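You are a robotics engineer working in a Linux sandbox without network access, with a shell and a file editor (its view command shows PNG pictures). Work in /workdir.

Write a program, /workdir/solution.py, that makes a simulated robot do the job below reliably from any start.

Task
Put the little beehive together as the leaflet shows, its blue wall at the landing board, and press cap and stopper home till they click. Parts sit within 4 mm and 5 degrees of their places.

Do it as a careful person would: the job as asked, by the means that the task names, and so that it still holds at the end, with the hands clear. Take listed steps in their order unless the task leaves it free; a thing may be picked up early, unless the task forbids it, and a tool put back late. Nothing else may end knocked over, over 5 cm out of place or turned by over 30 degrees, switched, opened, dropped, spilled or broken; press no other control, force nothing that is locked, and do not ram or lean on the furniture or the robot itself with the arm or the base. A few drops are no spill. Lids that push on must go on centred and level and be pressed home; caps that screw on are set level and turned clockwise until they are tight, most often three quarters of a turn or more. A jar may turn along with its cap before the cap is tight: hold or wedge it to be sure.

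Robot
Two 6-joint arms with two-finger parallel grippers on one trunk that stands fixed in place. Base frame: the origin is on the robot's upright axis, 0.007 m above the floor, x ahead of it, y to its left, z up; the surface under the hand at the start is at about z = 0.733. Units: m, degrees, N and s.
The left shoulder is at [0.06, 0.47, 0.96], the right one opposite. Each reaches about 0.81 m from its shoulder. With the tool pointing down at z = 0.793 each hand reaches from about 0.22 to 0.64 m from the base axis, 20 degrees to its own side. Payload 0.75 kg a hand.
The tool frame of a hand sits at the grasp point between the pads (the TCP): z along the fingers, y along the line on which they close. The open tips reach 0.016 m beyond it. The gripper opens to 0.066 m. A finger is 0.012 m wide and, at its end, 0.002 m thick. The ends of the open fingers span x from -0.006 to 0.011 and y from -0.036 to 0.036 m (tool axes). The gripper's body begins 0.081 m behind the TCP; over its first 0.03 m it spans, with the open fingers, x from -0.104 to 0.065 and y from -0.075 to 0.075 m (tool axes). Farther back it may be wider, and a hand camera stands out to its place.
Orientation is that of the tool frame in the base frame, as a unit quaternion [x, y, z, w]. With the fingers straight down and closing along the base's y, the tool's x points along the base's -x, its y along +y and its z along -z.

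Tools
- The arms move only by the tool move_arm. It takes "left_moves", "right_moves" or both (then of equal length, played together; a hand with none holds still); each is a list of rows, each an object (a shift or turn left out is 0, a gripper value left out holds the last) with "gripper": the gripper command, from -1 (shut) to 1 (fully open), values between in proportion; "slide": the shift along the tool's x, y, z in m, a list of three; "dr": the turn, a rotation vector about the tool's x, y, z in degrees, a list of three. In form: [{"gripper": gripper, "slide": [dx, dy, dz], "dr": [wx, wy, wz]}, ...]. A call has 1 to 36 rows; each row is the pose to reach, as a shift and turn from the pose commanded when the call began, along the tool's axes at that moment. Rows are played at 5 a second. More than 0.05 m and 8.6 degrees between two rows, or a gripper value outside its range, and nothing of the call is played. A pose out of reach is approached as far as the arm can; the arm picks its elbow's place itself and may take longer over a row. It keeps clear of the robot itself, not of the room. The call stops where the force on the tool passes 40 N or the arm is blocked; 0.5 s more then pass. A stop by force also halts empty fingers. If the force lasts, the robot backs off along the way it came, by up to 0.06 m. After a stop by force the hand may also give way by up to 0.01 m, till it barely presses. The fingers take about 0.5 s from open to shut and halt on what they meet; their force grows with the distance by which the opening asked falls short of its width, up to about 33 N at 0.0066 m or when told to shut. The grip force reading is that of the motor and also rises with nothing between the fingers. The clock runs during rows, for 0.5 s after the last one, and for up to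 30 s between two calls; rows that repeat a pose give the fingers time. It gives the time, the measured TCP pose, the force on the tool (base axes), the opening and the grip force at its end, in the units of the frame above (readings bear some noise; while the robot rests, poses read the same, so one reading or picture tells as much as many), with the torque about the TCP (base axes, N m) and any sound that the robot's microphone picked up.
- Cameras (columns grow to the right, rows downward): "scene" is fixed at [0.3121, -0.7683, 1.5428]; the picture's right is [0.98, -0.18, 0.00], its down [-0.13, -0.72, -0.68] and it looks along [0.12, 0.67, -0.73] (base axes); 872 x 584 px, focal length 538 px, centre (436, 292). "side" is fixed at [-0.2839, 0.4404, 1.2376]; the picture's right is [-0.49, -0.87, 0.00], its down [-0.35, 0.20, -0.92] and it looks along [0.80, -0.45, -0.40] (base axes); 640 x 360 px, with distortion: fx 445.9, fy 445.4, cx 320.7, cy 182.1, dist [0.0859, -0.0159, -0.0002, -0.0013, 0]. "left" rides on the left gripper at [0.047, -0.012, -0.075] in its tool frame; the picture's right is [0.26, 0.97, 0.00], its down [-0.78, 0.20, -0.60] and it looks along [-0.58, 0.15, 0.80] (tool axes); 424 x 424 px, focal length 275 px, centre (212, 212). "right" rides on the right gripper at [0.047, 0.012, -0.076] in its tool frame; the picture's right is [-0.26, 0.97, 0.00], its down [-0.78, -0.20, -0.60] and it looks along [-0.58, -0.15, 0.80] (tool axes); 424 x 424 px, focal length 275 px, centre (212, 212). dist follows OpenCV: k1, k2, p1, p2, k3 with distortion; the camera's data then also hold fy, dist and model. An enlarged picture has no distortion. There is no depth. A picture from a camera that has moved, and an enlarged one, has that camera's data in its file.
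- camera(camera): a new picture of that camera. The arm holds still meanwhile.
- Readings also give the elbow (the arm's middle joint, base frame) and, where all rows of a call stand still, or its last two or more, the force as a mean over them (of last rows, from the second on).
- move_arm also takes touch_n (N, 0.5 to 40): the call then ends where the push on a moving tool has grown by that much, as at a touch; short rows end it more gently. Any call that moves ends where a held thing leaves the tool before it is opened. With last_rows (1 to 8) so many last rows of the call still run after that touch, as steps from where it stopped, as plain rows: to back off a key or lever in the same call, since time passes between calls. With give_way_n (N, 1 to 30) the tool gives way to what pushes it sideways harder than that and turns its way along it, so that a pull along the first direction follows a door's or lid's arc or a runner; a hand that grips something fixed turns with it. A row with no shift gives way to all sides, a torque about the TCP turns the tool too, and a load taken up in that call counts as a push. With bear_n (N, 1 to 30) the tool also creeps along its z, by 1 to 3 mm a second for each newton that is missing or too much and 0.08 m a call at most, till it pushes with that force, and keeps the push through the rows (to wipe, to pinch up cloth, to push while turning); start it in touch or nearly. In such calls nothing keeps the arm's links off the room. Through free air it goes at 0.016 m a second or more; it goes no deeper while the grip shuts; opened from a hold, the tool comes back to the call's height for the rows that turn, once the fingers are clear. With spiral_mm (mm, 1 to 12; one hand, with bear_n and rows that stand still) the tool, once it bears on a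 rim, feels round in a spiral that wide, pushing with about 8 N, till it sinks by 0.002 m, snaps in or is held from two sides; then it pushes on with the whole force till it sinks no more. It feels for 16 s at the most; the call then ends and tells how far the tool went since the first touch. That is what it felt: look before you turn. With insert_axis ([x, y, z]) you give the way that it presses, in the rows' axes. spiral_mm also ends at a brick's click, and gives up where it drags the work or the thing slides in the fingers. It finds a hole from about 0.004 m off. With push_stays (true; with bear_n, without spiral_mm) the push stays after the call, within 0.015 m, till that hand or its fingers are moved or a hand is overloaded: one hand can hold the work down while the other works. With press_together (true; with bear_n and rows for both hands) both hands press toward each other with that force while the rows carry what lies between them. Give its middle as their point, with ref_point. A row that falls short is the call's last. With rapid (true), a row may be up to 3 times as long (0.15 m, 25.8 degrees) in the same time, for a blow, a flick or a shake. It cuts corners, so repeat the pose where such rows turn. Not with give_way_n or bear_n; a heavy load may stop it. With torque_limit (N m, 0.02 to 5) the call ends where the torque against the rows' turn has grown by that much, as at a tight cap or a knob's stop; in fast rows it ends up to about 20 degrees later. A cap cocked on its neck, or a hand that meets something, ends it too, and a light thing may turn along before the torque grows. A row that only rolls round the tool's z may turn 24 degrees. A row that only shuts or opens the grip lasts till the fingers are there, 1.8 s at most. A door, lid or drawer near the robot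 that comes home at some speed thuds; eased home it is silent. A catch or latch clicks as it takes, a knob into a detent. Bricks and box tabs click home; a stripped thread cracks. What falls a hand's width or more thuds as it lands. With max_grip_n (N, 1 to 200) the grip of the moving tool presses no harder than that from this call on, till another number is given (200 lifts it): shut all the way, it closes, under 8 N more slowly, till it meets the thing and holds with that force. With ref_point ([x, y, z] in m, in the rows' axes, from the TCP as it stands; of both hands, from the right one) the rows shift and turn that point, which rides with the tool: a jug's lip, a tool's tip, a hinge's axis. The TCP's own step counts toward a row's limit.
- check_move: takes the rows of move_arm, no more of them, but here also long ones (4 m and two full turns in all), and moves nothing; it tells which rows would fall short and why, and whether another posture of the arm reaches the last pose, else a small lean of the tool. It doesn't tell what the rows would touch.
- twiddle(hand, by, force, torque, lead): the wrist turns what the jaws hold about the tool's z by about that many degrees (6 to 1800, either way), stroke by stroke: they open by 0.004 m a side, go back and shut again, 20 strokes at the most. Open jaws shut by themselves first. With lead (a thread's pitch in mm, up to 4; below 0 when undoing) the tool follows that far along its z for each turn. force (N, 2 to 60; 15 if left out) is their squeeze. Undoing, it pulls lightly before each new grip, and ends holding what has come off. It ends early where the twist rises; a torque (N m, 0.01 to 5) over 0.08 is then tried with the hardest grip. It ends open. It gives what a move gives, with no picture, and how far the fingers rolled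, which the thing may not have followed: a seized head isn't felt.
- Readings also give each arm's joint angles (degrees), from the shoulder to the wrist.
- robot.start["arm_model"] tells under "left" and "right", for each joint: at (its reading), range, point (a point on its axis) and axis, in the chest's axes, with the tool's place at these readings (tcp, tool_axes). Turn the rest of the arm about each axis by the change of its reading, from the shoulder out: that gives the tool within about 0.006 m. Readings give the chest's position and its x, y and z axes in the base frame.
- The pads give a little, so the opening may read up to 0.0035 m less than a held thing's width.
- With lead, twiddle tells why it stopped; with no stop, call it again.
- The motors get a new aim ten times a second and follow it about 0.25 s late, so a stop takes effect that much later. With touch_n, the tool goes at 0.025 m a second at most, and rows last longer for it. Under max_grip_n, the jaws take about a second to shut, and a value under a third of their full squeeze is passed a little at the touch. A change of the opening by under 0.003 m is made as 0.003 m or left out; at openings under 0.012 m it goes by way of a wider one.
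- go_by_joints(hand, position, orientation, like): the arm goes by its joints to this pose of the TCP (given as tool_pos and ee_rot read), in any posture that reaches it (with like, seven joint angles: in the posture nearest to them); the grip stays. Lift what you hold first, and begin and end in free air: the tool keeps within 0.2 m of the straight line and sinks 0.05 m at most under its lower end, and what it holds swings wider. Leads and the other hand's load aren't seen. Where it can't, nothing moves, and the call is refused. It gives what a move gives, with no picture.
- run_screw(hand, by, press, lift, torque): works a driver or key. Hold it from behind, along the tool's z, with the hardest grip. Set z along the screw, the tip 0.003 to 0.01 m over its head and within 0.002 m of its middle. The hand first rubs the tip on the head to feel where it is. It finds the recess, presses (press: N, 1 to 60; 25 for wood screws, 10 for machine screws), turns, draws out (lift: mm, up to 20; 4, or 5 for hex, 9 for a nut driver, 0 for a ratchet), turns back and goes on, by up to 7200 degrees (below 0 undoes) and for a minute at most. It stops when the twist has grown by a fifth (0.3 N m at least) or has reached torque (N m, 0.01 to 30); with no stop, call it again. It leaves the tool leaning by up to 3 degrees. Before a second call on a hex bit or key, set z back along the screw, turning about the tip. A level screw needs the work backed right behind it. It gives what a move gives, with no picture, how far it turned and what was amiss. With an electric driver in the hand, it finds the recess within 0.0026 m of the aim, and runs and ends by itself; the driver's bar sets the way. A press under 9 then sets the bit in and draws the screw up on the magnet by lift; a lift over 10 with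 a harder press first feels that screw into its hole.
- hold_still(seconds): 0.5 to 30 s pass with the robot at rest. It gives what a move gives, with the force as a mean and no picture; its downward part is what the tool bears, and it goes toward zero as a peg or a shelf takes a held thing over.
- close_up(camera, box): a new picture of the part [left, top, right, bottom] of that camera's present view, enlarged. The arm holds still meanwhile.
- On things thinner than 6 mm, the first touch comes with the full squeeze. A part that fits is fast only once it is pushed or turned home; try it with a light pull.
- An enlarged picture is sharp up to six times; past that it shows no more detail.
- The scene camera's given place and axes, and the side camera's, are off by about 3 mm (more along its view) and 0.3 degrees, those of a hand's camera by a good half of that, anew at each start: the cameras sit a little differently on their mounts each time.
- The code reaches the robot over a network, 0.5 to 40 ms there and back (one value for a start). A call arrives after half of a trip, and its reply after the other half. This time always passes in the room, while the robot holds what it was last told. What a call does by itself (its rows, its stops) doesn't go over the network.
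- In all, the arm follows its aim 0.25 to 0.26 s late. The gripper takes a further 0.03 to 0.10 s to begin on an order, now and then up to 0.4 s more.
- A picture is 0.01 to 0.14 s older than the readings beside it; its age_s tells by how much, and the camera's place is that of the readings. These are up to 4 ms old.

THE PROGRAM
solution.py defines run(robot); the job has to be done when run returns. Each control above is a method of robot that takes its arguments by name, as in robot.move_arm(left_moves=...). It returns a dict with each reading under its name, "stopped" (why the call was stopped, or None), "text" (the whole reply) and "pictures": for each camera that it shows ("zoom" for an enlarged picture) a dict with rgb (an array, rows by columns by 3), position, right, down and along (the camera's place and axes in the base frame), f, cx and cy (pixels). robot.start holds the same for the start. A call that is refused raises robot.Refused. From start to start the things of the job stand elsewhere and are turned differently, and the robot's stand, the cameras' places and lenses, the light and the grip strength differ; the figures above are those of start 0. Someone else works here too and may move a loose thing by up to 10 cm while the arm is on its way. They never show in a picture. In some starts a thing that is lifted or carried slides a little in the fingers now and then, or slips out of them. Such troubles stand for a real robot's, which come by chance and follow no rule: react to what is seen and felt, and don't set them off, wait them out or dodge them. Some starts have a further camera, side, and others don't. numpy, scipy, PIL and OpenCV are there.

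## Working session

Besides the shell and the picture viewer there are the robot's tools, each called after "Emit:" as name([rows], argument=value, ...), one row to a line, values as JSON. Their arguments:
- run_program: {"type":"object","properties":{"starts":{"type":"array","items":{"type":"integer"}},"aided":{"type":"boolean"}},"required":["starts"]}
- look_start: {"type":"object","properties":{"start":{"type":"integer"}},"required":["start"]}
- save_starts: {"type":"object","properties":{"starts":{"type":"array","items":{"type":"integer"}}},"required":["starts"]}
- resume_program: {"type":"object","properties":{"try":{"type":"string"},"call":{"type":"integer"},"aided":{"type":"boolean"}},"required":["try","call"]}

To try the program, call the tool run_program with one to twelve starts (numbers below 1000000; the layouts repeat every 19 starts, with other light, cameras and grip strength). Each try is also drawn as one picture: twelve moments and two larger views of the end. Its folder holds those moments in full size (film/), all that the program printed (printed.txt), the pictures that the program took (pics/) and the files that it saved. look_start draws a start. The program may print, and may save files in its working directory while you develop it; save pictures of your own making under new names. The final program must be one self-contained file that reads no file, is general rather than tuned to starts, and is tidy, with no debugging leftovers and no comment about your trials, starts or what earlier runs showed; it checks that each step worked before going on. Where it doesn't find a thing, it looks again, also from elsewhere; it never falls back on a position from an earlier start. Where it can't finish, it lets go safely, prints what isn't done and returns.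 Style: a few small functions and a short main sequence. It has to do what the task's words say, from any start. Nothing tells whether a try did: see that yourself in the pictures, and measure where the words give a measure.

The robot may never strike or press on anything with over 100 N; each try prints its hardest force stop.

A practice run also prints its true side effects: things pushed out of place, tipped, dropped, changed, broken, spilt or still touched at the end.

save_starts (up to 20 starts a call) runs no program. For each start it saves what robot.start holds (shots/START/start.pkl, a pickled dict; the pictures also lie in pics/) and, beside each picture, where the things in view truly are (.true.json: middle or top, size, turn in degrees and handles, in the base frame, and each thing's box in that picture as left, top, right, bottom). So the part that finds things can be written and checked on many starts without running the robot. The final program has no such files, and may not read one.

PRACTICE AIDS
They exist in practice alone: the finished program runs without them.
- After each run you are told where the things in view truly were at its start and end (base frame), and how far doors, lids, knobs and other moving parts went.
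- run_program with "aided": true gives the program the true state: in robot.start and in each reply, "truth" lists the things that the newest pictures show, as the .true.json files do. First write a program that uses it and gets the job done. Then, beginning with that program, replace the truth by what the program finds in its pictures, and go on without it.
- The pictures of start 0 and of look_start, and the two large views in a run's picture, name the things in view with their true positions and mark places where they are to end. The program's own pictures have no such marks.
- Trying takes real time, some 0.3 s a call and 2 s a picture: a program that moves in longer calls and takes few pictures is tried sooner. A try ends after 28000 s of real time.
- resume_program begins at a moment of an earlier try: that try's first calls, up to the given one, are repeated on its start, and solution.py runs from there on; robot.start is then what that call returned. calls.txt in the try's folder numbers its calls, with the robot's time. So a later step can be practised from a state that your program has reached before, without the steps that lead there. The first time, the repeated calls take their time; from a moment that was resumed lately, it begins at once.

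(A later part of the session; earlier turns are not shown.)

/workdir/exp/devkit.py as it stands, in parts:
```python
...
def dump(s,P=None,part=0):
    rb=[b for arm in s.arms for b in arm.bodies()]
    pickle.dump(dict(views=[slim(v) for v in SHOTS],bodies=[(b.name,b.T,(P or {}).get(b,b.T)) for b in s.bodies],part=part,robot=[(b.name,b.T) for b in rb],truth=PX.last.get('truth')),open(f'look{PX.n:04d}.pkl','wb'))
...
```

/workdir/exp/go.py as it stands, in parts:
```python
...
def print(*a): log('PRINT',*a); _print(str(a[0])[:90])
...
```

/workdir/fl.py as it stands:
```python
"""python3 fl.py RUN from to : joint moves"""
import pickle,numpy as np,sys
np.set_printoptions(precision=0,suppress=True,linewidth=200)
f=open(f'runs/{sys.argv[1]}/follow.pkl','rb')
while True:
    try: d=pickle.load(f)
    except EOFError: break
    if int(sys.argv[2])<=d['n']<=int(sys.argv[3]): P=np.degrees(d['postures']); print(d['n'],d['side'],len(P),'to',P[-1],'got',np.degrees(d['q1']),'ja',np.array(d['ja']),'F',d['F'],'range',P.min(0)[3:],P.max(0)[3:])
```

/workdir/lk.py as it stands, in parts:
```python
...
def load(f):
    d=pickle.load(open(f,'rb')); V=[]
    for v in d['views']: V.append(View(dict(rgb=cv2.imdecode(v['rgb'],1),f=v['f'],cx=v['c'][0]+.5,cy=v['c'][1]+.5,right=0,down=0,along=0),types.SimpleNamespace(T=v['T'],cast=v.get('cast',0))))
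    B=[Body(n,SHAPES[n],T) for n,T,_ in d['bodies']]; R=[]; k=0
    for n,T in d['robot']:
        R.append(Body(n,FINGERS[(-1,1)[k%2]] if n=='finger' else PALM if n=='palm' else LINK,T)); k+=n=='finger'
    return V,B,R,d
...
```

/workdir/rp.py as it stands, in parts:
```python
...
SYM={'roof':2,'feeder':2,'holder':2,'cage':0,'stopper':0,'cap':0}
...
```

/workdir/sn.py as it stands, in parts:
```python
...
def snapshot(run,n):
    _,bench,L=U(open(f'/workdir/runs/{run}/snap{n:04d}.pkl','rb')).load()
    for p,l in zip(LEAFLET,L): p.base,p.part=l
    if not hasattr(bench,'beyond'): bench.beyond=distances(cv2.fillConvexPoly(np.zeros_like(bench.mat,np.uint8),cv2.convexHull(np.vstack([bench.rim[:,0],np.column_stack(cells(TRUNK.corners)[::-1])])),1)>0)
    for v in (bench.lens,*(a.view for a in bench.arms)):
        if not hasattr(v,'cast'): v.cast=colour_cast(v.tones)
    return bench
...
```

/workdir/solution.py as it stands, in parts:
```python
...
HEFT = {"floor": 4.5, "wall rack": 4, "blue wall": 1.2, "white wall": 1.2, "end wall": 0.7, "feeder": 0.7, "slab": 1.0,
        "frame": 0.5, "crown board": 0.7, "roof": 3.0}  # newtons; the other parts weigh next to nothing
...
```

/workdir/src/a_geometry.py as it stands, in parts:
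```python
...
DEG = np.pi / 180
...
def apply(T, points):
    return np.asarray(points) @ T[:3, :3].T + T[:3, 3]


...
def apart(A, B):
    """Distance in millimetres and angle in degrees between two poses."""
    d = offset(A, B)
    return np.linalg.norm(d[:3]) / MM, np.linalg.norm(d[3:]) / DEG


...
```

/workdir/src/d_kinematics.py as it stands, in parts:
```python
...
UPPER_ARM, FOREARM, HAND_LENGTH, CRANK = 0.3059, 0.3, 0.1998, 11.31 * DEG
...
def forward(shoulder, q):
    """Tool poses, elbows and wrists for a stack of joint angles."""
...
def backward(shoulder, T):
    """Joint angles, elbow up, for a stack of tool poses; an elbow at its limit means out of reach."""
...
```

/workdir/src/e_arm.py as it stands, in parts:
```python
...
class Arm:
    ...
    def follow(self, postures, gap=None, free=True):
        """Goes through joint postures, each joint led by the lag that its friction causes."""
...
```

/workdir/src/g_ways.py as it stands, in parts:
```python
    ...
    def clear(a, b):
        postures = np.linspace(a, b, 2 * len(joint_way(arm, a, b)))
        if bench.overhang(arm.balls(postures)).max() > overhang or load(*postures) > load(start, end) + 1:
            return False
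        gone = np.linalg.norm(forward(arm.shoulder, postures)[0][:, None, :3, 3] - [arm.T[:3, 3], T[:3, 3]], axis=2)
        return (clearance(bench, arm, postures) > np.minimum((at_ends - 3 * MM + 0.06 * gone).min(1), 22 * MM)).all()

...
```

View /workdir/v/a.jpg

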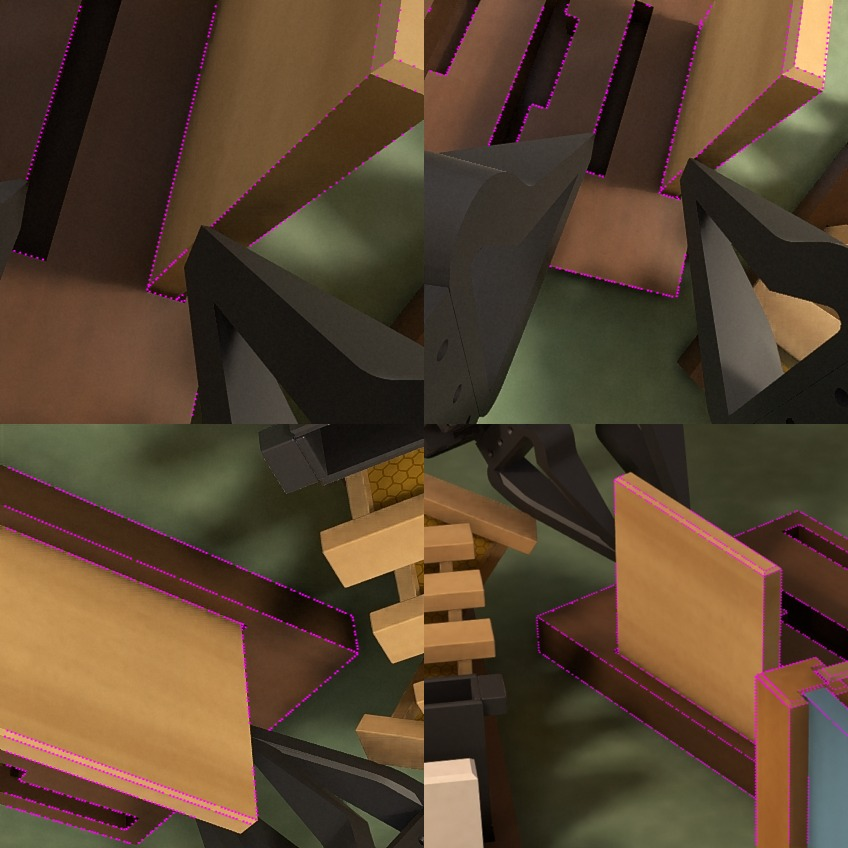

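```bash
cd /workdir && grep "\] find" runs/042_start145/log.txt | sed 's/  */ /g' | cut -c1-110 | head -64; cat t7z.py; cat rp.py
```

```text
[4 8] find floor scene False 0.17 [ 474.6 -156.9 801.5] -85 tilt 0 cpu 1.1
[5 10] find roof scene False 0.44 [ 494.3 -548.5 767.9] 12 tilt 0 cpu 0.6
[6 12] find crown board scene False 0.05 [ 720.7 -374.3 741.6] -10 tilt 0 cpu 0.5
[8 16] find wall rack scene False 0.01 [ 668.9 -277.8 748.9] 148 tilt 0 cpu 1.4
[9 19] find frame rack scene False 0.02 [ 687.6 -289.6 754.5] -100 tilt 0 cpu 1.0
[12 21] find holder scene False 0.22 [ 235.1 -142.5 751.1] -99 tilt 0 cpu 0.6
[15 25] find feeder scene False 0.17 [ 137.4 -577.1 784.3] 90 tilt 0 cpu 0.6
[20 30] find yellow slide scene False 0.17 [ 447. -347. 736.5] -59 tilt 76 cpu 1.2
[22 34] find green slide scene False 0.35 [330.8 -79.2 736.5] -66 tilt 77 cpu 1.0
[25 36] find cage scene False 0.24 [ 277.7 -281.1 765.1] 165 tilt 0 cpu 0.5
[26 37] find stopper scene False 0.03 [ 287.3 -152.1 747.9] -0 tilt 0 cpu 0.3
[27 38] find cap scene False 0.29 [ 287.4 -145.5 744.9] -0 tilt 0 cpu 0.3
[38 51] find floor right True 0.26 [ 475.1 -156.1 800.2] -85 tilt 0 cpu 1.8
[39 54] find roof right True 0.46 [ 495.7 -547.9 766.3] 12 tilt 0 cpu 0.9
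[40 55] find crown board right False 0.02 [ 720.8 -374.4 741.5] -10 tilt 0 cpu 0.3
[43 59] find wall rack right False 0.01 [ 698.4 -354.8 742.8] 81 tilt 0 cpu 1.1
[45 62] find frame rack right False 0.01 [ 688.1 -287. 754.2] -100 tilt 0 cpu 0.8
[47 64] find holder right True 0.28 [ 236.8 -139. 745.9] -99 tilt 0 cpu 0.8
[49 67] find feeder right False 0.16 [ 139.5 -572.7 775. ] 90 tilt 0 cpu 0.7
[52 73] find yellow slide right True 0.28 [ 446.8 -346.9 736.7] -60 tilt 76 cpu 1.6
[54 77] find green slide right True 0.43 [331.4 -78.9 735.6] -67 tilt 77 cpu 1.3
[55 79] find cage right True 0.32 [ 276.7 -283.3 767. ] -167 tilt 0 cpu 0.7
[57 81] find stopper right False 0.02 [ 289.3 -144.3 741. ] -0 tilt 0 cpu 0.4
[58 83] find cap right False 0.32 [ 289.4 -140.7 739.4] 179 tilt 0 cpu 0.3
[62 88] find crown board right False 0.41 [ 238.3 -433.6 743.5] -93 tilt 0 cpu 0.8
[64 94] find wall rack right False 0.01 [ 723.4 -334. 742.5] 78 tilt 0 cpu 1.6
[68 99] find frame rack right False 0.00 [ 722.4 -443.5 742.4] 144 tilt 0 cpu 1.5
[68 99] find feeder right False 0.16 [ 139.6 -572.5 774.9] 90 tilt 0 cpu 0.4
[70 101] find stopper right False 0.34 [ 191.1 -273. 741. ] 1 tilt 0 cpu 0.3
[71 102] find cap right True 0.33 [ 289.6 -140.9 739.4] -1 tilt 0 cpu 0.4
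[76 108] find crown board right True 0.44 [ 237.5 -433.1 743.5] -93 tilt 0 cpu 0.7
[78 112] find wall rack right False 0.30 [509.9 140.2 742.2] -74 tilt 0 cpu 0.9
[83 116] find frame rack right False 0.13 [299.6 173.5 742.5] -104 tilt 0 cpu 1.2
[86 119] find feeder right False 0.16 [ 139.6 -572.6 774.9] 90 tilt 0 cpu 0.8
[86 119] find stopper right False 0.33 [ 191. -273. 741.] 1 tilt 0 cpu 0.2
[90 126] find wall rack left True 0.31 [510. 140.1 742.2] -74 tilt 0 cpu 0.9
[92 132] find frame rack left False 0.11 [299.3 173.9 742.4] -103 tilt 0 cpu 1.6
[94 135] find feeder left False 0.16 [ 139.6 -572.6 774.9] 90 tilt 0 cpu 0.9
[94 135] find stopper left False 0.33 [ 191. -273. 741.] 1 tilt 0 cpu 0.2
[99 144] find frame rack left False 0.12 [310.6 220.7 742.3] 77 tilt 0 cpu 1.8
[99 145] find feeder left False 0.16 [ 139.6 -572.6 774.9] 90 tilt 0 cpu 0.3
[99 146] find stopper left False 0.34 [ 191. -273. 740.9] 2 tilt 0 cpu 0.2
[104 155] find frame rack left False 0.10 [310.5 220.6 742.2] 77 tilt 0 cpu 1.3
[107 158] find feeder left False 0.13 [ 138.2 -571.4 774.5] 90 tilt 0 cpu 1.0
[108 160] find stopper left False 0.33 [ 191. -273. 740.9] 2 tilt 0 cpu 0.6
[403 492] find frame rack scene False 0.02 [ 694.4 -271. 742.7] -100 tilt 0 cpu 1.2
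[405 496] find feeder scene False 0.28 [ 137. -576.5 773.9] 89 tilt 173 cpu 1.6
[407 498] find stopper scene False 0.03 [ 285.7 -144.6 741.5] 89 tilt 0 cpu 0.5
[412 506] find frame rack left False 0.02 [ 694.1 -271.1 742.7] -100 tilt 0 cpu 1.6
[412 511] find feeder left False 0.00 [ 136.7 -577.3 772.9] 89 tilt 8 cpu 4.4
[412 517] find stopper left False 0.01 [ 286. -142.8 743.4] 0 tilt 175 cpu 5.0
[416 531] find frame rack right False 0.02 [ 694. -271.1 742.8] -100 tilt 0 cpu 1.0
[419 542] find feeder right False 0.12 [ 142.7 -552.8 875. ] 177 tilt 38 cpu 6.1
[419 552] find stopper right False 0.01 [ 285.8 -143.5 740.4] 0 tilt 8 cpu 6.5
[423 561] find frame rack right False 0.02 [ 693.9 -271.2 742.9] -100 tilt 0 cpu 1.0
[425 571] find feeder right False 0.14 [ 144.1 -554.2 874. ] -177 tilt 37 cpu 6.8
[427 584] find stopper right False 0.08 [ 190.1 -272.9 740.4] 2 tilt 0 cpu 7.4
[431 594] find frame rack left False 0.02 [ 695. -271.7 742.9] -98 tilt 0 cpu 0.3
[432 605] find feeder left False 0.16 [ 145.9 -554.2 874.3] -177 tilt 33 cpu 6.9
[432 614] find stopper left False 0.09 [ 190.1 -272.8 740. ] 2 tilt 0 cpu 7.1
[438 632] find frame rack right False 0.03 [ 224.6 -396.5 741.9] 87 tilt 0 cpu 1.3
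[442 642] find feeder right False 0.11 [ 165.7 -540.5 882.6] 175 tilt 18 cpu 7.4
[442 650] find stopper right False 0.07 [ 190.2 -272.7 739.8] 3 tilt 0 cpu 6.5
[447 663] find frame rack right False 0.02 [ 224.3 -397.5 742. ] 86 tilt 0 cpu 1.1
"""offline survey"""
from rp import *
import os
_g=Search.go_on; Body.merit=0; Body.k=0
def g(s,*a): r=_g(s,*a); s.body.merit=s.merit; s.body.k+=1; return r
Search.go_on=g
for n in map(int,sys.argv[1:]):
    if not glob.glob(f'runs/*_start{95+n}/data.pkl'): continue
    r=Replay(n); bench=Bench(r); bench.table.T=shift(z=float(os.environ["Z"])); TR=r.truth(); t=time.time()
    survey(bench); o=[]; fl=bench.named('floor')[0]
    d=np.mean([bench.named(k)[0].middle-TR[k].middle for k in('floor','roof','crown board','frame rack')],0)
    for b in TR.values(): b.T=pose(d)@b.T
    for b in bench.bodies:
        if not b.merit: continue
        e=err(b,TR[b.name]) if b.name not in('cap','stopper','holder') else (0,0)
        o.append('%s %d'%(b.name[:3]+'*'*bool(b.base)+str(b.k)*(b.k>2),100*b.merit)+(' (%.0fmm %.0fd)'%e if e[0]>4 or e[1]>3 else ''))
    print(n,'%.0fs'%(time.time()-t),r.shots,np.int32(d/MM),*[np.int32((a.shoulder-a.origin-d)/MM) for a in bench.arms],'|'.join(o),[g[0].name for g in bench.lost],"z",np.int32([(x.corners[:,2].min()-bench.table.T[2,3])*1e3 for x in bench.bodies if not x.base]),bench.table.T[2,3])
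"""offline replay of survey data"""
from dev import *
import dev,os
G=dev.__dict__; LAY=pickle.load(open('/workdir/v/lay.pkl','rb'))
dec=lambda p:{**p,'rgb':cv2.imdecode(p['rgb'],1)}
class Replay:
    def __init__(s,n):
        s.start,s.D=pickle.load(open(glob.glob(f'/workdir/runs/*_start{95+n}/data.pkl')[0],'rb')); s.start['pictures']={k:dec(p) for k,p in s.start['pictures'].items()}; s.n=n; s.shots=0
    def goto(s,bench,k):
        d=s.D[k]; s.k=k
        for a in bench.arms: a.note(d['reading'])
        s.pic=p=dec(d['pic']); s.K=K=4 if d['side']=='scene' else 3; s.big=cv2.resize(p['rgb'],None,fx=K,fy=K,interpolation=cv2.INTER_CUBIC)
        for t in map(dec,d['tiles']):
            a=p['f']*K/t['f']; M=np.array([[a,0,p['cx']*K-.5-a*(t['cx']-.5)],[0,a,p['cy']*K-.5-a*(t['cy']-.5)]])
            cv2.warpAffine(t['rgb'],M,s.big.shape[1::-1],s.big,cv2.INTER_LINEAR,cv2.BORDER_TRANSPARENT)
        return {'scene':bench,'left':bench.arms[0],'right':bench.arms[1]}[d['side']]
    def camera(s,camera): return dict(pictures={camera:s.pic})
    def close_up(s,camera,box):
        p=s.pic; h,w=p['rgb'].shape[:2]; l,t,r,b=box; z=min(w/(r-l),h/(b-t)); s.shots+=1
        im=cv2.resize(s.big[t*s.K:b*s.K,l*s.K:r*s.K],None,fx=z/s.K,fy=z/s.K,interpolation=cv2.INTER_AREA if z<s.K else cv2.INTER_CUBIC)
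        return dict(pictures={'zoom':{**p,'rgb':im,'f':p['f']*z,'cx':(p['cx']-l)*z,'cy':(p['cy']-t)*z}})
    def truth(s):
        B={b.name:b for b in truebodies(s.start['truth'],True)}
        for k,T in LAY[s.n].items(): B[k]=Body(k,SHAPES[k],T)
        return B
def outl(bench):
    for k in range(1,7): yield bench.robot.goto(bench,k)
G['outlooks']=outl
if 't7' in sys.argv[0]: G['park']=lambda b,a:b.robot.goto(b,0)
SYM={'roof':2,'feeder':2,'holder':2,'cage':0,'stopper':0,'cap':0}
def err(b,t):
    k=SYM.get(b.name,1); d=np.linalg.norm(b.middle-t.middle)/MM
    return d,(np.arccos(np.clip(b.T[:3,2]@t.T[:3,2],-1,1))/DEG if k==0 else min(apart(b.T@turn('z',360*j/k),t.T)[1] for j in range(k)))
```

```bash
cd /workdir && export OMP_NUM_THREADS=1 OPENBLAS_NUM_THREADS=1 && sed -e 's/s.body.k+=1; return r/s.body.k+=1; HIST.append((s.body,s.body.T,s.merit,r)); return r/' -e 's/^Search.go_on=g/Search.go_on=g; HIST=[]/' t7z.py > t7w.py && cat >> t7w.py <<'E'
    print('    false',[(b.name,round(m*100),r) for b,T,m,r in HIST if m>0.08 and (np.linalg.norm(apply(T,b.shape.middle)-b.middle)>0.02 or b.name not in SYM and apart(T,b.T)[1]>20)],flush=True); HIST.clear()
E
(Z=740 python3 t7w.py 0 1 2 3 4 5 6 7 8 9 > /tmp/s1.txt 2>&1 &) ; (Z=740 python3 t7w.py 10 11 12 13 14 15 16 17 18 > /tmp/s2.txt 2>&1 &); sleep 5; grep -h -A3 "approached as" runs/036_start135/log.txt runs/036_start132/log.txt | cut -c1-300; python3 fl.py 036_start135 770 780;  python3 fl.py 036_start132 344 352
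```

```text
[773 1055] move_arm ['right hand out of reach, approached as far as the arm can: row 5 (row 5: joint 2 at its end (1 is at the shoulder); short by 0.003 m and 0.0 degrees)']
[778 1062] look floor 0.45/640 moved [0.3 0.4 0.  0.  0.  0. ] 4 views all 0.43 cpu 0.8
[778 1062] SNAP FILL 4 yellow slide call 778 clock 751.1
[780 1064] look yellow slide 0.70/66 moved [ 2.5 -1.5 -0.2 -0.1 -0.5  0.1] 2 views all 0.53 cpu 0.4
--
[345 515] move_arm ['left hand out of reach, approached as far as the arm can: row 1 (row 1: joint 2 at its end (1 is at the shoulder); short by 0.011 m and 1.0 degrees)']
[349 519] look wall rack 0.12/179 moved [-16.4 -40.9  -0.3   0.    0.   26.2] 4 views all 0.34 cpu 1.5
[352 522] look wall rack 0.12/222 moved [-2.1 -2.1  0.3  0.   0.  -0.9] left [ 0.3  0.2 -0.5 -0.   0.1  0. ] 3 views all 0.27 cpu 0.8
[355 526] look wall rack 0.38/221 moved [-4.  -4.9 -0.1  0.   0.  -5.4] 3 views all 0.33 cpu 0.9
770 right 1 to [ 9. 72. 26.  5. 87. 21.] got [ 9. 70. 25.  4. 87. 21.] ja [ 9. 71.  0. 25.  4. 88. 21.] F [-14.  -2.   2.] range [ 5. 87. 21.] [ 5. 87. 21.]
772 right 4 to [ 9. 69. 22.  4. 92. 21.] got [ 9. 70. 21.  5. 93. 21.] ja [ 9. 71.  0. 20.  4. 94. 21.] F [ 1.  0. -4.] range [ 4. 88. 21.] [ 4. 92. 21.]
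773 right 5 to [ 9. 71. 15.  5. 98. 22.] got [ 9. 71. 15.  5. 98. 21.] ja [ 9. 71.  0. 15.  5. 98. 21.] F [-3. -0. -1.] range [ 5. 94. 21.] [ 5. 98. 22.]
774 right 31 to [ 65. -13. 102.   2.  75.  -2.] got [ 67. -14. 106.  -0.  73.   0.] ja [ 67. -14.   0. 106.  -0.  73.   0.] F [3. 7. 3.] range [-3. 75. -2.] [ 4. 97. 20.]
344 left 16 to [-50.  74.  16.  31.  54. -20.] got [-50.  70.  16.  30.  53. -19.] ja [ 50.  70.   0.  16. -30.  53.  19.] F [-1.  1.  1.] range [ 11.  18. -26.] [36. 54.  8.]
345 left 1 to [-50.  70.  16.  30.  53. -19.] got [-50.  70.  17.  30.  53. -19.] ja [ 50.  70.   0.  17. -30.  53.  19.] F [ 1. -2.  0.] range [ 30.  53. -19.] [ 30.  53. -19.]
```

```bash
cd /workdir && export OMP_NUM_THREADS=1 OPENBLAS_NUM_THREADS=1 && cat > /tmp/e.py <<'E'
from sn import *
R=[]
for f in sorted(glob.glob('runs/03[4569]_start*/follow.pkl')+glob.glob('runs/04[02]_start*/follow.pkl')):
    with open(f,'rb') as fh:
        try:
            while 1:
                d=pickle.load(fh)
                if d['free'] and not('145' in f and d['n']>867):
                    T=forward(d['sh'],np.array([d['postures'][-1],d['q1'],d['q0']]))[0]
                    R.append((apart(T[0],T[1])[0],apart(T[0],T[2])[0],np.linalg.norm(d['F']),f[5:17],d['n'],d['side'],d['held'],(d['q1']-d['postures'][-1])/DEG,d['F']))
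        except EOFError: pass
a=np.array([r[:3] for r in R]); print(len(a),np.percentile(a[:,0],(50,90,99,99.9)),np.percentile(a[:,2],(50,90,99,99.9)))
for r in sorted([r for r in R if r[4]>110],key=lambda r:-r[0])[:22]: print('%.0f of %.0f F %.0f'%r[:3],*r[3:])
print()
for r in sorted(R,key=lambda r:-r[2])[:12]: print('%.0f of %.0f F %.0f'%r[:3],*r[3:])
E
PYTHONPATH=$PYTHONPATH:/workdir python3 /tmp/e.py
```

```text
9167 [ 2.5  7.2 13.1 26. ] [ 6.6 13.1 17.9 21.4]
46 of 37 F 2 036_start135 760 right None [-0.2 -6.8  4.9 -0.5 -2.5 -0.1] [-1.5  0.4 -1.4]
33 of 32 F 16 042_start145 390 left None [-3.6  0.9  1.1  0.5 -0.5  0.3] [10.7 -5.1 11.1]
30 of 36 F 23 042_start145 381 left None [ 2.3 -1.4 -1.1 -1.1  0.5 -1.4] [ 6.1  4.1 22.1]
28 of 460 F 6 036_start130 746 right green slide [-0.4 -1.7 -1.7 -0.   1.   0.3] [3.9 1.7 3.8]
28 of 29 F 31 042_start145 386 left None [ 2.3 -1.1 -1.  -1.4  0.1 -0.6] [11.   4.  28.4]
27 of 282 F 4 042_start145 392 left None [-3.8  1.5  2.1  3.1 -0.3  2. ] [ 1.4 -1.7 -3.3]
26 of 29 F 37 042_start145 387 left None [ 2.  -0.6 -1.4 -1.  -0.3 -0.4] [17.7  3.  32.5]
24 of 422 F 14 039_start125 1521 left frame [ 0.5 -0.7 -0.4  4.4 -2.5 -2.1] [-8.1  9.9 -4.5]
22 of 525 F 8 039_start125 600 left None [-1.5  0.9 -4.4  3.2  1.7 -2.5] [ 2.5 -6.4  3.5]
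22 of 460 F 14 039_start125 1441 left frame [ 0.2 -0.5 -0.7  4.5 -1.9 -2. ] [-8.2 10.2 -3.8]
22 of 381 F 13 039_start125 1599 left frame [ 0.8 -0.7 -0.2  3.3 -1.5 -0.9] [-7.3 10.8 -3.5]
21 of 233 F 4 034_start115 535 right yellow slide [ 0.1  2.  -0.1 -0.3  0.6  0.4] [ 2.3  0.7 -3.8]
20 of 32 F 7 035_start121 253 right None [ 0.1  1.9 -0.  -0.1 -0.1 -0.1] [ 5.1  0.1 -5. ]
20 of 445 F 11 036_start132 530 left None [1.1 0.2 1.  0.7 0.9 0.7] [-7.6  7.3  1.8]
20 of 32 F 4 035_start121 280 right None [-0.   1.8  0.3  0.1 -0.2  0.1] [ 3.4 -0.1 -2.7]
19 of 32 F 15 039_start129 917 left None [ 0.1  1.1  0.9 -0.7 -0.2  0.5] [  8.2 -12.1  -0.5]
18 of 32 F 4 034_start119 301 left None [-0.1  1.6  0.5 -0.1 -0.3  0.2] [ 0.7  0.  -3.9]
18 of 32 F 15 036_start135 992 right None [ 0.1  1.4  0.2 -0.   0.3 -0.4] [ 8.  12.1  0.1]
18 of 317 F 10 035_start122 594 right None [-0.8  0.9  0.5  0.7  0.5 -0.1] [-5.  -8.1 -0.5]
18 of 32 F 19 036_start132 357 left None [ 0.2 -0.   2.5  0.5 -0.5 -1. ] [ 11.7 -14.5  -2.8]
17 of 32 F 18 036_start132 219 left None [-0.1  1.9 -0.6  0.2 -0.5 -0.2] [16.7 -6.2 -2.7]
17 of 270 F 1 036_start132 387 left white wall [-0.5 -0.4 -2.  -0.7  1.1 -0. ] [ 0.2 -0.4  0.6]

26 of 29 F 37 042_start145 387 left None [ 2.  -0.6 -1.4 -1.  -0.3 -0.4] [17.7  3.  32.5]
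28 of 29 F 31 042_start145 386 left None [ 2.3 -1.1 -1.  -1.4  0.1 -0.6] [11.   4.  28.4]
30 of 36 F 23 042_start145 381 left None [ 2.3 -1.4 -1.1 -1.1  0.5 -1.4] [ 6.1  4.1 22.1]
1 of 2 F 22 040_start142 1360 right crown board [ 0.  -0.   0.1  0.1 -0.2 -0.3] [21.   8.  -0.8]
38 of 57 F 22 040_start139 101 right None [ 3.1  0.5 -1.2  0.7  0.5  0.4] [-19.5  -6.    8.2]
6 of 14 F 22 035_start124 637 right yellow slide [-0.3  1.  -0.9 -0.  -0.1 -0. ] [20.3  8.   0.1]
1 of 6 F 22 035_start124 645 right yellow slide [ 0.  -0.2  0.4 -0.1 -0.1  0.5] [20.   8.   0.4]
2 of 5 F 22 034_start117 532 left end wall [ 0.   0.2 -0.1 -0.   0.2  0.2] [ 12.5 -17.3   2.7]
1 of 3 F 21 034_start117 537 left end wall [-0.1  0.1 -0.1  0.1 -0.2 -0. ] [ 12.7 -17.2   2.1]
7 of 13 F 21 040_start142 1393 right crown board [ 0.  -0.7  2.6  0.1 -1.2 -0.4] [20.1  7.5 -0.5]
8 of 11 F 21 040_start142 514 right end wall [ 0.1  0.5  0.4  0.1 -0.3 -0.1] [14.7 15.4  1.4]
11 of 12 F 21 040_start142 1432 right crown board [ 0.4 -1.3  4.1  0.1 -1.6 -0.8] [19.5  8.2  0.5]
```

```bash
cd /workdir && export OMP_NUM_THREADS=1 OPENBLAS_NUM_THREADS=1 && cat > fr.py <<'E'
from sn import *
import collections
DS=collections.defaultdict(list)
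for f in sorted(glob.glob('runs/03[4569]_start*/follow.pkl')+glob.glob('runs/04[02]_start*/follow.pkl')):
    if '145' in f: continue
    s=sorted(glob.glob(f[:-10]+'snap*.pkl'))[0]; b=snapshot(f[5:17],int(s[-8:-4])); org={a.side:a.origin for a in b.arms}
    with open(f,'rb') as fh:
        try:
            while 1:
                d=pickle.load(fh); mark,sense=d['q0'],np.zeros(6)
                for q in d['postures']:
                    mv=np.abs(q-mark)>0.01*DEG; sense,mark=np.where(mv,np.sign(q-mark),sense),np.where(mv,q,mark)
                T,el,wr=forward(d['sh'],d['q1']); lev=np.linalg.norm((np.stack([el,wr,T[:3,3]])-d['sh'])[:,:2],axis=-1); lev[0]*=np.sign(d['q1'][1]+CRANK)
                P=np.vstack([d['q0'],d['postures']]); run=np.abs(P[-1]-np.where(sense>0,P.min(0),P.max(0)))
                DS[f[5:17],d['side']].append(dict(n=d['n'],sense=sense,lag=d['q1']-backward(org[d['side']],d['aim']),went=d['q1']-d['q0'],run=run,free=d['free'],q=d['q1'],lev=lev,w=HEFT.get(d['held'],0),miss=d['q1']-d['postures'][-1],sh=d['sh'],rows=len(d['postures']),F=d['F']))
        except EOFError: pass
pickle.dump(dict(DS),open('v/fr.pkl','wb'))
E
python3 fr.py; cat > /tmp/e.py <<'E'
from sn import *
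np.set_printoptions(precision=2)
DS=pickle.load(open('v/fr.pkl','rb'))
for j in (1,2):
  C=[]
  for k,D in DS.items():
    D=[d for d in D if d['free'] and d['run'][j]>2.5*DEG]
    if len(D)<40: continue
    s=np.array([d['sense'][j] for d in D]); y=np.array([d['lag'][j] for d in D])/DEG
    L=np.array([d['lev']@[10,8,4]-8 if j==1 else (d['lev'][1:]-d['lev'][0])@[8,4]-3 for d in D]); W=np.array([d['w']*(d['lev'][2]-d['lev'][0]*(j==2)) for d in D])
    A=np.c_[np.ones(len(s)),L,W,-s,-s*L]; c=np.linalg.lstsq(A,y,rcond=None)[0]; c0=np.linalg.lstsq(A[:,[0,3]],y,rcond=None)[0]
    C.append(np.r_[c,np.std(A@c-y),np.std(A[:,[0,3]]@c0-y)])
    if j==1 and len(C)%3==0: print(k,len(D),C[-1],L.min(),L.max())
  print(j,np.mean(C,0),np.std(C,0))
E
PYTHONPATH=$PYTHONPATH:/workdir python3 /tmp/e.py
```

```text
('034_start117', 'left') 61 [0.56 0.13 0.59 0.87 0.09 0.2  0.54] -5.949008131954149 1.7235780770437685
('034_start119', 'right') 78 [0.61 0.17 0.2  0.88 0.07 0.22 0.51] -6.013853257677538 1.9195409796639993
('035_start122', 'left') 64 [1.13 0.23 0.23 1.   0.01 0.29 0.61] -4.501529911809799 2.213341965148132
('035_start124', 'left') 63 [0.88 0.2  0.15 1.01 0.05 0.46 0.65] -4.515001323829251 2.2141976475691205
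('035_start126', 'right') 76 [0.66 0.16 0.57 0.89 0.08 0.23 0.38] -4.468111971070027 2.073170914590314
('036_start129', 'left') 97 [ 0.45  0.14  0.    0.64 -0.01  0.26  0.35] -4.436812123227212 2.0895216832766863
('036_start130', 'right') 78 [0.59 0.14 0.27 0.9  0.08 0.35 0.52] -4.520425175608667 1.905096426609859
('036_start133', 'left') 62 [0.54 0.15 0.26 0.86 0.09 0.31 0.57] -4.577076428027311 1.5154398368280688
('036_start134', 'right') 42 [ 0.92  0.15 -0.23  0.77  0.02  0.16  0.41] -4.519740234603892 2.4573148611020805
('039_start118', 'right') 92 [0.58 0.17 0.17 0.87 0.07 0.21 0.43] -4.552050473798477 1.8216981360424587
('039_start125', 'left') 87 [ 0.29  0.1  -1.41  0.66  0.07  0.55  0.66] -4.525145704979 2.2444173796558076
('039_start129', 'right') 98 [ 0.61  0.14 -0.01  0.9   0.13  0.3   0.47] -4.508366286813216 1.822170057795054
('040_start136', 'right') 74 [0.58 0.17 0.32 0.89 0.08 0.19 0.41] -4.509189531625694 1.380033608258918
('040_start138', 'left') 57 [0.5  0.15 0.27 0.87 0.11 0.26 0.53] -4.548138820621881 2.1596878231452408
('040_start139', 'right') 84 [0.59 0.15 0.45 0.84 0.08 0.24 0.48] -4.63272835111 2.4607966679990287
('040_start141', 'left') 57 [0.49 0.15 0.13 0.8  0.08 0.18 0.43] -4.480267710709572 2.084419935706503
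('040_start142', 'right') 87 [0.9  0.19 0.67 0.87 0.05 0.29 0.57] -4.5083032172450626 2.0086957774818366
('042_start146', 'left') 48 [ 0.58  0.16 -0.    0.84  0.07  0.16  0.44] -4.512596022482672 1.225261985349201
('042_start147', 'right') 108 [ 0.57  0.16 -0.01  0.88  0.07  0.19  0.4 ] -4.44586278230476 2.032007780003397
('042_start149', 'left') 64 [ 0.41  0.14 -0.04  0.88  0.09  0.17  0.43] -4.527676922184779 1.9734133895214363
1 [0.62 0.16 0.14 0.86 0.07 0.25 0.47] [0.2  0.03 0.32 0.06 0.03 0.1  0.08]
2 [ 0.06  0.04 -0.26  0.44 -0.1   0.43  0.45] [0.29 0.3  0.77 0.14 0.2  0.18 0.19]
```

```bash
cd /workdir && export OMP_NUM_THREADS=1 OPENBLAS_NUM_THREADS=1 && cat > /tmp/e.py <<'E'
from sn import *
np.set_printoptions(precision=3)
DS=pickle.load(open('v/fr.pkl','rb'))
def parts(d):
    T,el,wr=forward(d['sh'],np.vstack([d['q'],d['q']+1e-5*np.eye(6)]))
    z=np.c_[el[:,2],wr[:,2],T[:,2,3],(T@[-0.08,0,-0.11,1])[:,2]]; return -(z[1:]-z[0])/1e-5
def rob(A,y):
    w=np.ones(len(y))
    for _ in range(15):
        c=np.linalg.lstsq(A*w[:,None],y*w,rcond=None)[0]; r=A@c-y; w=1/np.sqrt(1+(r/0.15)**2)
    return c,1.48*np.median(np.abs(r)),np.percentile(np.abs(r),90)
for D in DS.values():
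    for d in D: d['P']=parts(d)
for j in range(6):
    R=[(i,d) for i,D in enumerate(DS.values()) for d in D if d['free'] and d['run'][j]>2.5*DEG and d['q'][2]>40*DEG]
    I=np.eye(len(DS))[[i for i,_ in R]]; s=np.array([d['sense'][j] for _,d in R]); y=np.array([d['lag'][j] for _,d in R])/DEG
    P=np.array([d['P'][j] for _,d in R]); w=np.array([d['w'] for _,d in R]); tau=P@[10,8,4,0]+w*P[:,2]
    c0=rob(np.c_[I,-s],y); c1=rob(np.c_[I,-s,tau,-s*abs(tau)],y); c2=rob(np.c_[I,-s,P,w*P[:,2],-s*abs(tau)],y); c3=rob(np.c_[I,I*-s[:,None],tau,-s*abs(tau)],y)
    print(j,len(R),'plain',c0[0][-1:],np.array(c0[1:]),'| tau',np.array([c1[0][:-3].mean(),c1[0][:-3].std()]),c1[0][-3:],np.array(c1[1:]),'| free',c2[0][-7:],np.array(c2[1:]),'| own half',np.array([c3[0][len(DS):-2].std(),*c3[1:]]))
E
PYTHONPATH=$PYTHONPATH:/workdir python3 /tmp/e.py
```

```text
0 3347 plain [0.058] [0.189 0.386] | tau [-0.026  0.108] [0.058 0.    0.   ] [0.189 0.386] | free [0.058 0.    0.    0.    0.    0.    0.   ] [0.189 0.386] | own half [0.094 0.168 0.368]
1 4875 plain [0.546] [0.423 0.844] | tau [-0.648  0.247] [0.311 0.157 0.069] [0.223 0.475] | free [0.355 2.157 0.916 0.258 0.227 0.215 0.064] [0.223 0.469] | own half [0.084 0.213 0.467]
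2 4675 plain [0.377] [0.371 0.713] | tau [-0.229  0.276] [ 0.571  0.1   -0.055] [0.363 0.717] | free [ 0.566  0.    -0.754 -0.112  1.779 -0.068 -0.05 ] [0.356 0.704] | own half [0.155 0.348 0.714]
3 2588 plain [0.212] [0.452 0.867] | tau [0.11  0.427] [ 0.27  -0.061 -0.172] [0.457 0.875] | free [ 0.262 -0.     0.    -0.44   1.319 -0.361 -0.191] [0.443 0.884] | own half [0.222 0.423 0.906]
4 5248 plain [0.234] [0.292 0.54 ] | tau [0.037 0.226] [0.231 0.003 0.021] [0.293 0.54 ] | free [ 0.231 -0.     0.     0.878 -1.527  1.305 -0.047] [0.287 0.532] | own half [0.111 0.277 0.532]
5 3229 plain [0.166] [0.362 0.701] | tau [-0.067  0.23 ] [0.166 0.    0.   ] [0.362 0.701] | free [0.166 0.    0.    0.    0.725 0.    0.   ] [0.365 0.699] | own half [0.114 0.35  0.709]
```

```bash
cd /workdir && cat /tmp/s1.txt /tmp/s2.txt | cut -c1-330; sed -n '/^class Body/,/^def /p' src/a_geometry.py; cat mock2.py; sed -n 1,60p mock.py
```

```text
0 32s 77 [-5 -1  1] [-1  1 -4] [ 4 -5  2] flo 42|roo 55|cro 61|hol 45|gre 40|yel3 27|sto3 27|wal4 30|fra4 47|fee*4 69 (9mm 1d)|cag4 37|cap4 25 [] z [ 0  0  0  0  2 -1  0  0  0  0  1] 0.7501076532759551
    false []
10 28s 81 [ 1  2 -3] [ 2 -2  0] [ 3 -5  2] flo 47|roo 61|cro 51|wal 35|hol 38|yel 34|cag 42|gre3 42|sto3 26|fra4 55|fee*4 75 (8mm 0d)|cap7 22 [] z [0 0 0 0 0 0 0 0 0 0 1] 0.728595728660573
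    false [('floor', 13, np.False_)]
11 47s 80 [-1  0 -3] [ 4 -1  4] [-7  4 -1] flo 47|roo 47|wal 40|yel 42|sto 36|cro3 45|cap3 35|fra4 38|hol4 41|fee*4 53|gre4 44|cag4 43 [] z [ 0  0  0 -2  0 -1  0  0  0  0  0] 0.744345305184138
    false []
class Body:
    """A shape at a pose in the base frame; its base is the body or the arm that bears it."""

    def __init__(self, name, shape, T, base=None):
        self.name, self.shape, self.T, self.base = name, shape, T, base
        self.home, self.misses = None, []  # where it was before it was first handled, and the grasps that have failed on it

    @property
    def middle(self):
        return apply(self.T, self.shape.middle)

    @property
    def corners(self):
        return apply(self.T, self.shape.corners)


def arrange(bodies, poses):
"""mock run from an offline survey: python3 mock2.py N"""
import sys,os,pickle,numpy as np
import sb
from mock import Mock
n=int(sys.argv[1]); src=sb.bench_sv(n)
G={'__name__':'sol'}; exec(compile(open('solution.py').read(),'solution.py','exec'),G)
r=src.robot; d=f'/tmp/mock{n}'; os.makedirs(d,exist_ok=True); os.chdir(d); os.system('rm -f *')
G['fit']=lambda v,b,*a,**k:{x:(0.5,200) for x in b}
def survey(bench):
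    bench.bodies=[G['Body'](b.name,G['SHAPES'][b.name],b.T) for b in src.bodies]; bench.mat=src.mat; bench.table.T=src.table.T
    for b,s in zip(bench.bodies,src.bodies): b.base=s.base and bench.bodies[src.bodies.index(s.base)]
G['survey']=survey
_p=G['pinch']
def p(b,arm,part,k,lean=0): r.width[arm.side]=(G['grasps_of'](part.name).width[k]-0.7)/1e3; return _p(b,arm,part,k,lean)
G['pinch']=p
_b=G['bear_down']
def bd(arm,limit): _b(arm,limit); arm.clicked=limit>30
G['bear_down']=bd
G['run'](r)
"""kinematic stand-in for the robot: python3 mock.py START [real-look]  (runs solution.py in /tmp/mock)"""
import sys,os,pickle,numpy as np
from scipy.spatial.transform import Rotation
from tr import things
class Mock:
    class Refused(Exception): pass
    def __init__(s,n,G):
        s.G=G; s.start=pickle.load(open(f'/workdir/shots/{n}/start.pkl','rb')); s.start['truth']=things(n); s.st={k:v for k,v in s.start.items() if k!='pictures'}
        s.aim={h:G['pose'](s.st[h+'_tool_pos'],Rotation.from_quat(s.st[h+'_ee_rot']).as_matrix()) for h in('left','right')}; s.width={'left':0,'right':0}
    def reply(s,**k): return {**s.st,'stopped':None,'text':'',**k}
    def move_arm(s,**k):
        G=s.G
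        for h in('left','right'):
            rows=k.get(h+'_moves')
            if not rows: continue
            assert len(rows)<=36; A=P=s.aim[h]
            for r in rows:
                N=A@G['pose'](r.get('slide',(0,0,0)),Rotation.from_rotvec(r.get('dr',(0,0,0)),degrees=True).as_matrix()); d=G['apart'](P,N); assert d[0]<=50 and d[1]<=8.6,d; P=N
                if 'gripper' in r: s.st[h+'_finger_gap']=max(0.033*(1+r['gripper']),s.width[h])
            s.aim[h]=P; s.st[h+'_tool_pos']=P[:3,3].copy(); s.st[h+'_ee_rot']=Rotation.from_matrix(P[:3,:3]).as_quat(); s.st['clock']+=0.5+0.2*len(rows)
        return s.reply(text='click' if os.environ.get('CLICK') else '')
    def hold_still(s,seconds): return s.reply()
    def camera(s,camera): return s.reply(pictures={camera:s.start['pictures'][camera]})
    def close_up(s,camera,box):
        h,w=s.start['pictures'][camera]['rgb'].shape[:2]; assert 0<=box[0]<box[2]<=w and 0<=box[1]<box[3]<=h,box
        return dict(stopped=None,text='',pictures={'zoom':s.start['pictures'][camera]})
if __name__=='__main__':
    G={'__name__':'sol'}; exec(compile(open('solution.py').read(),'solution.py','exec'),G)
    r=Mock(int(sys.argv[1]),G); d=f'/tmp/mock{sys.argv[1]}'; os.makedirs(d,exist_ok=True); os.chdir(d); os.system('rm -f *')
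    if len(sys.argv)<3: G['fit']=lambda v,b,*a,**k:{x:(0.5,200) for x in b}
    if 'pinch' in G:
        _p=G['pinch']
        def p(b,arm,part,g,w): r.width[arm.side]=(w-0.7)/1e3; return _p(b,arm,part,g,w)
        G['pinch']=p
    G['run'](r); print(open('log.txt').read()[-3000:])
```

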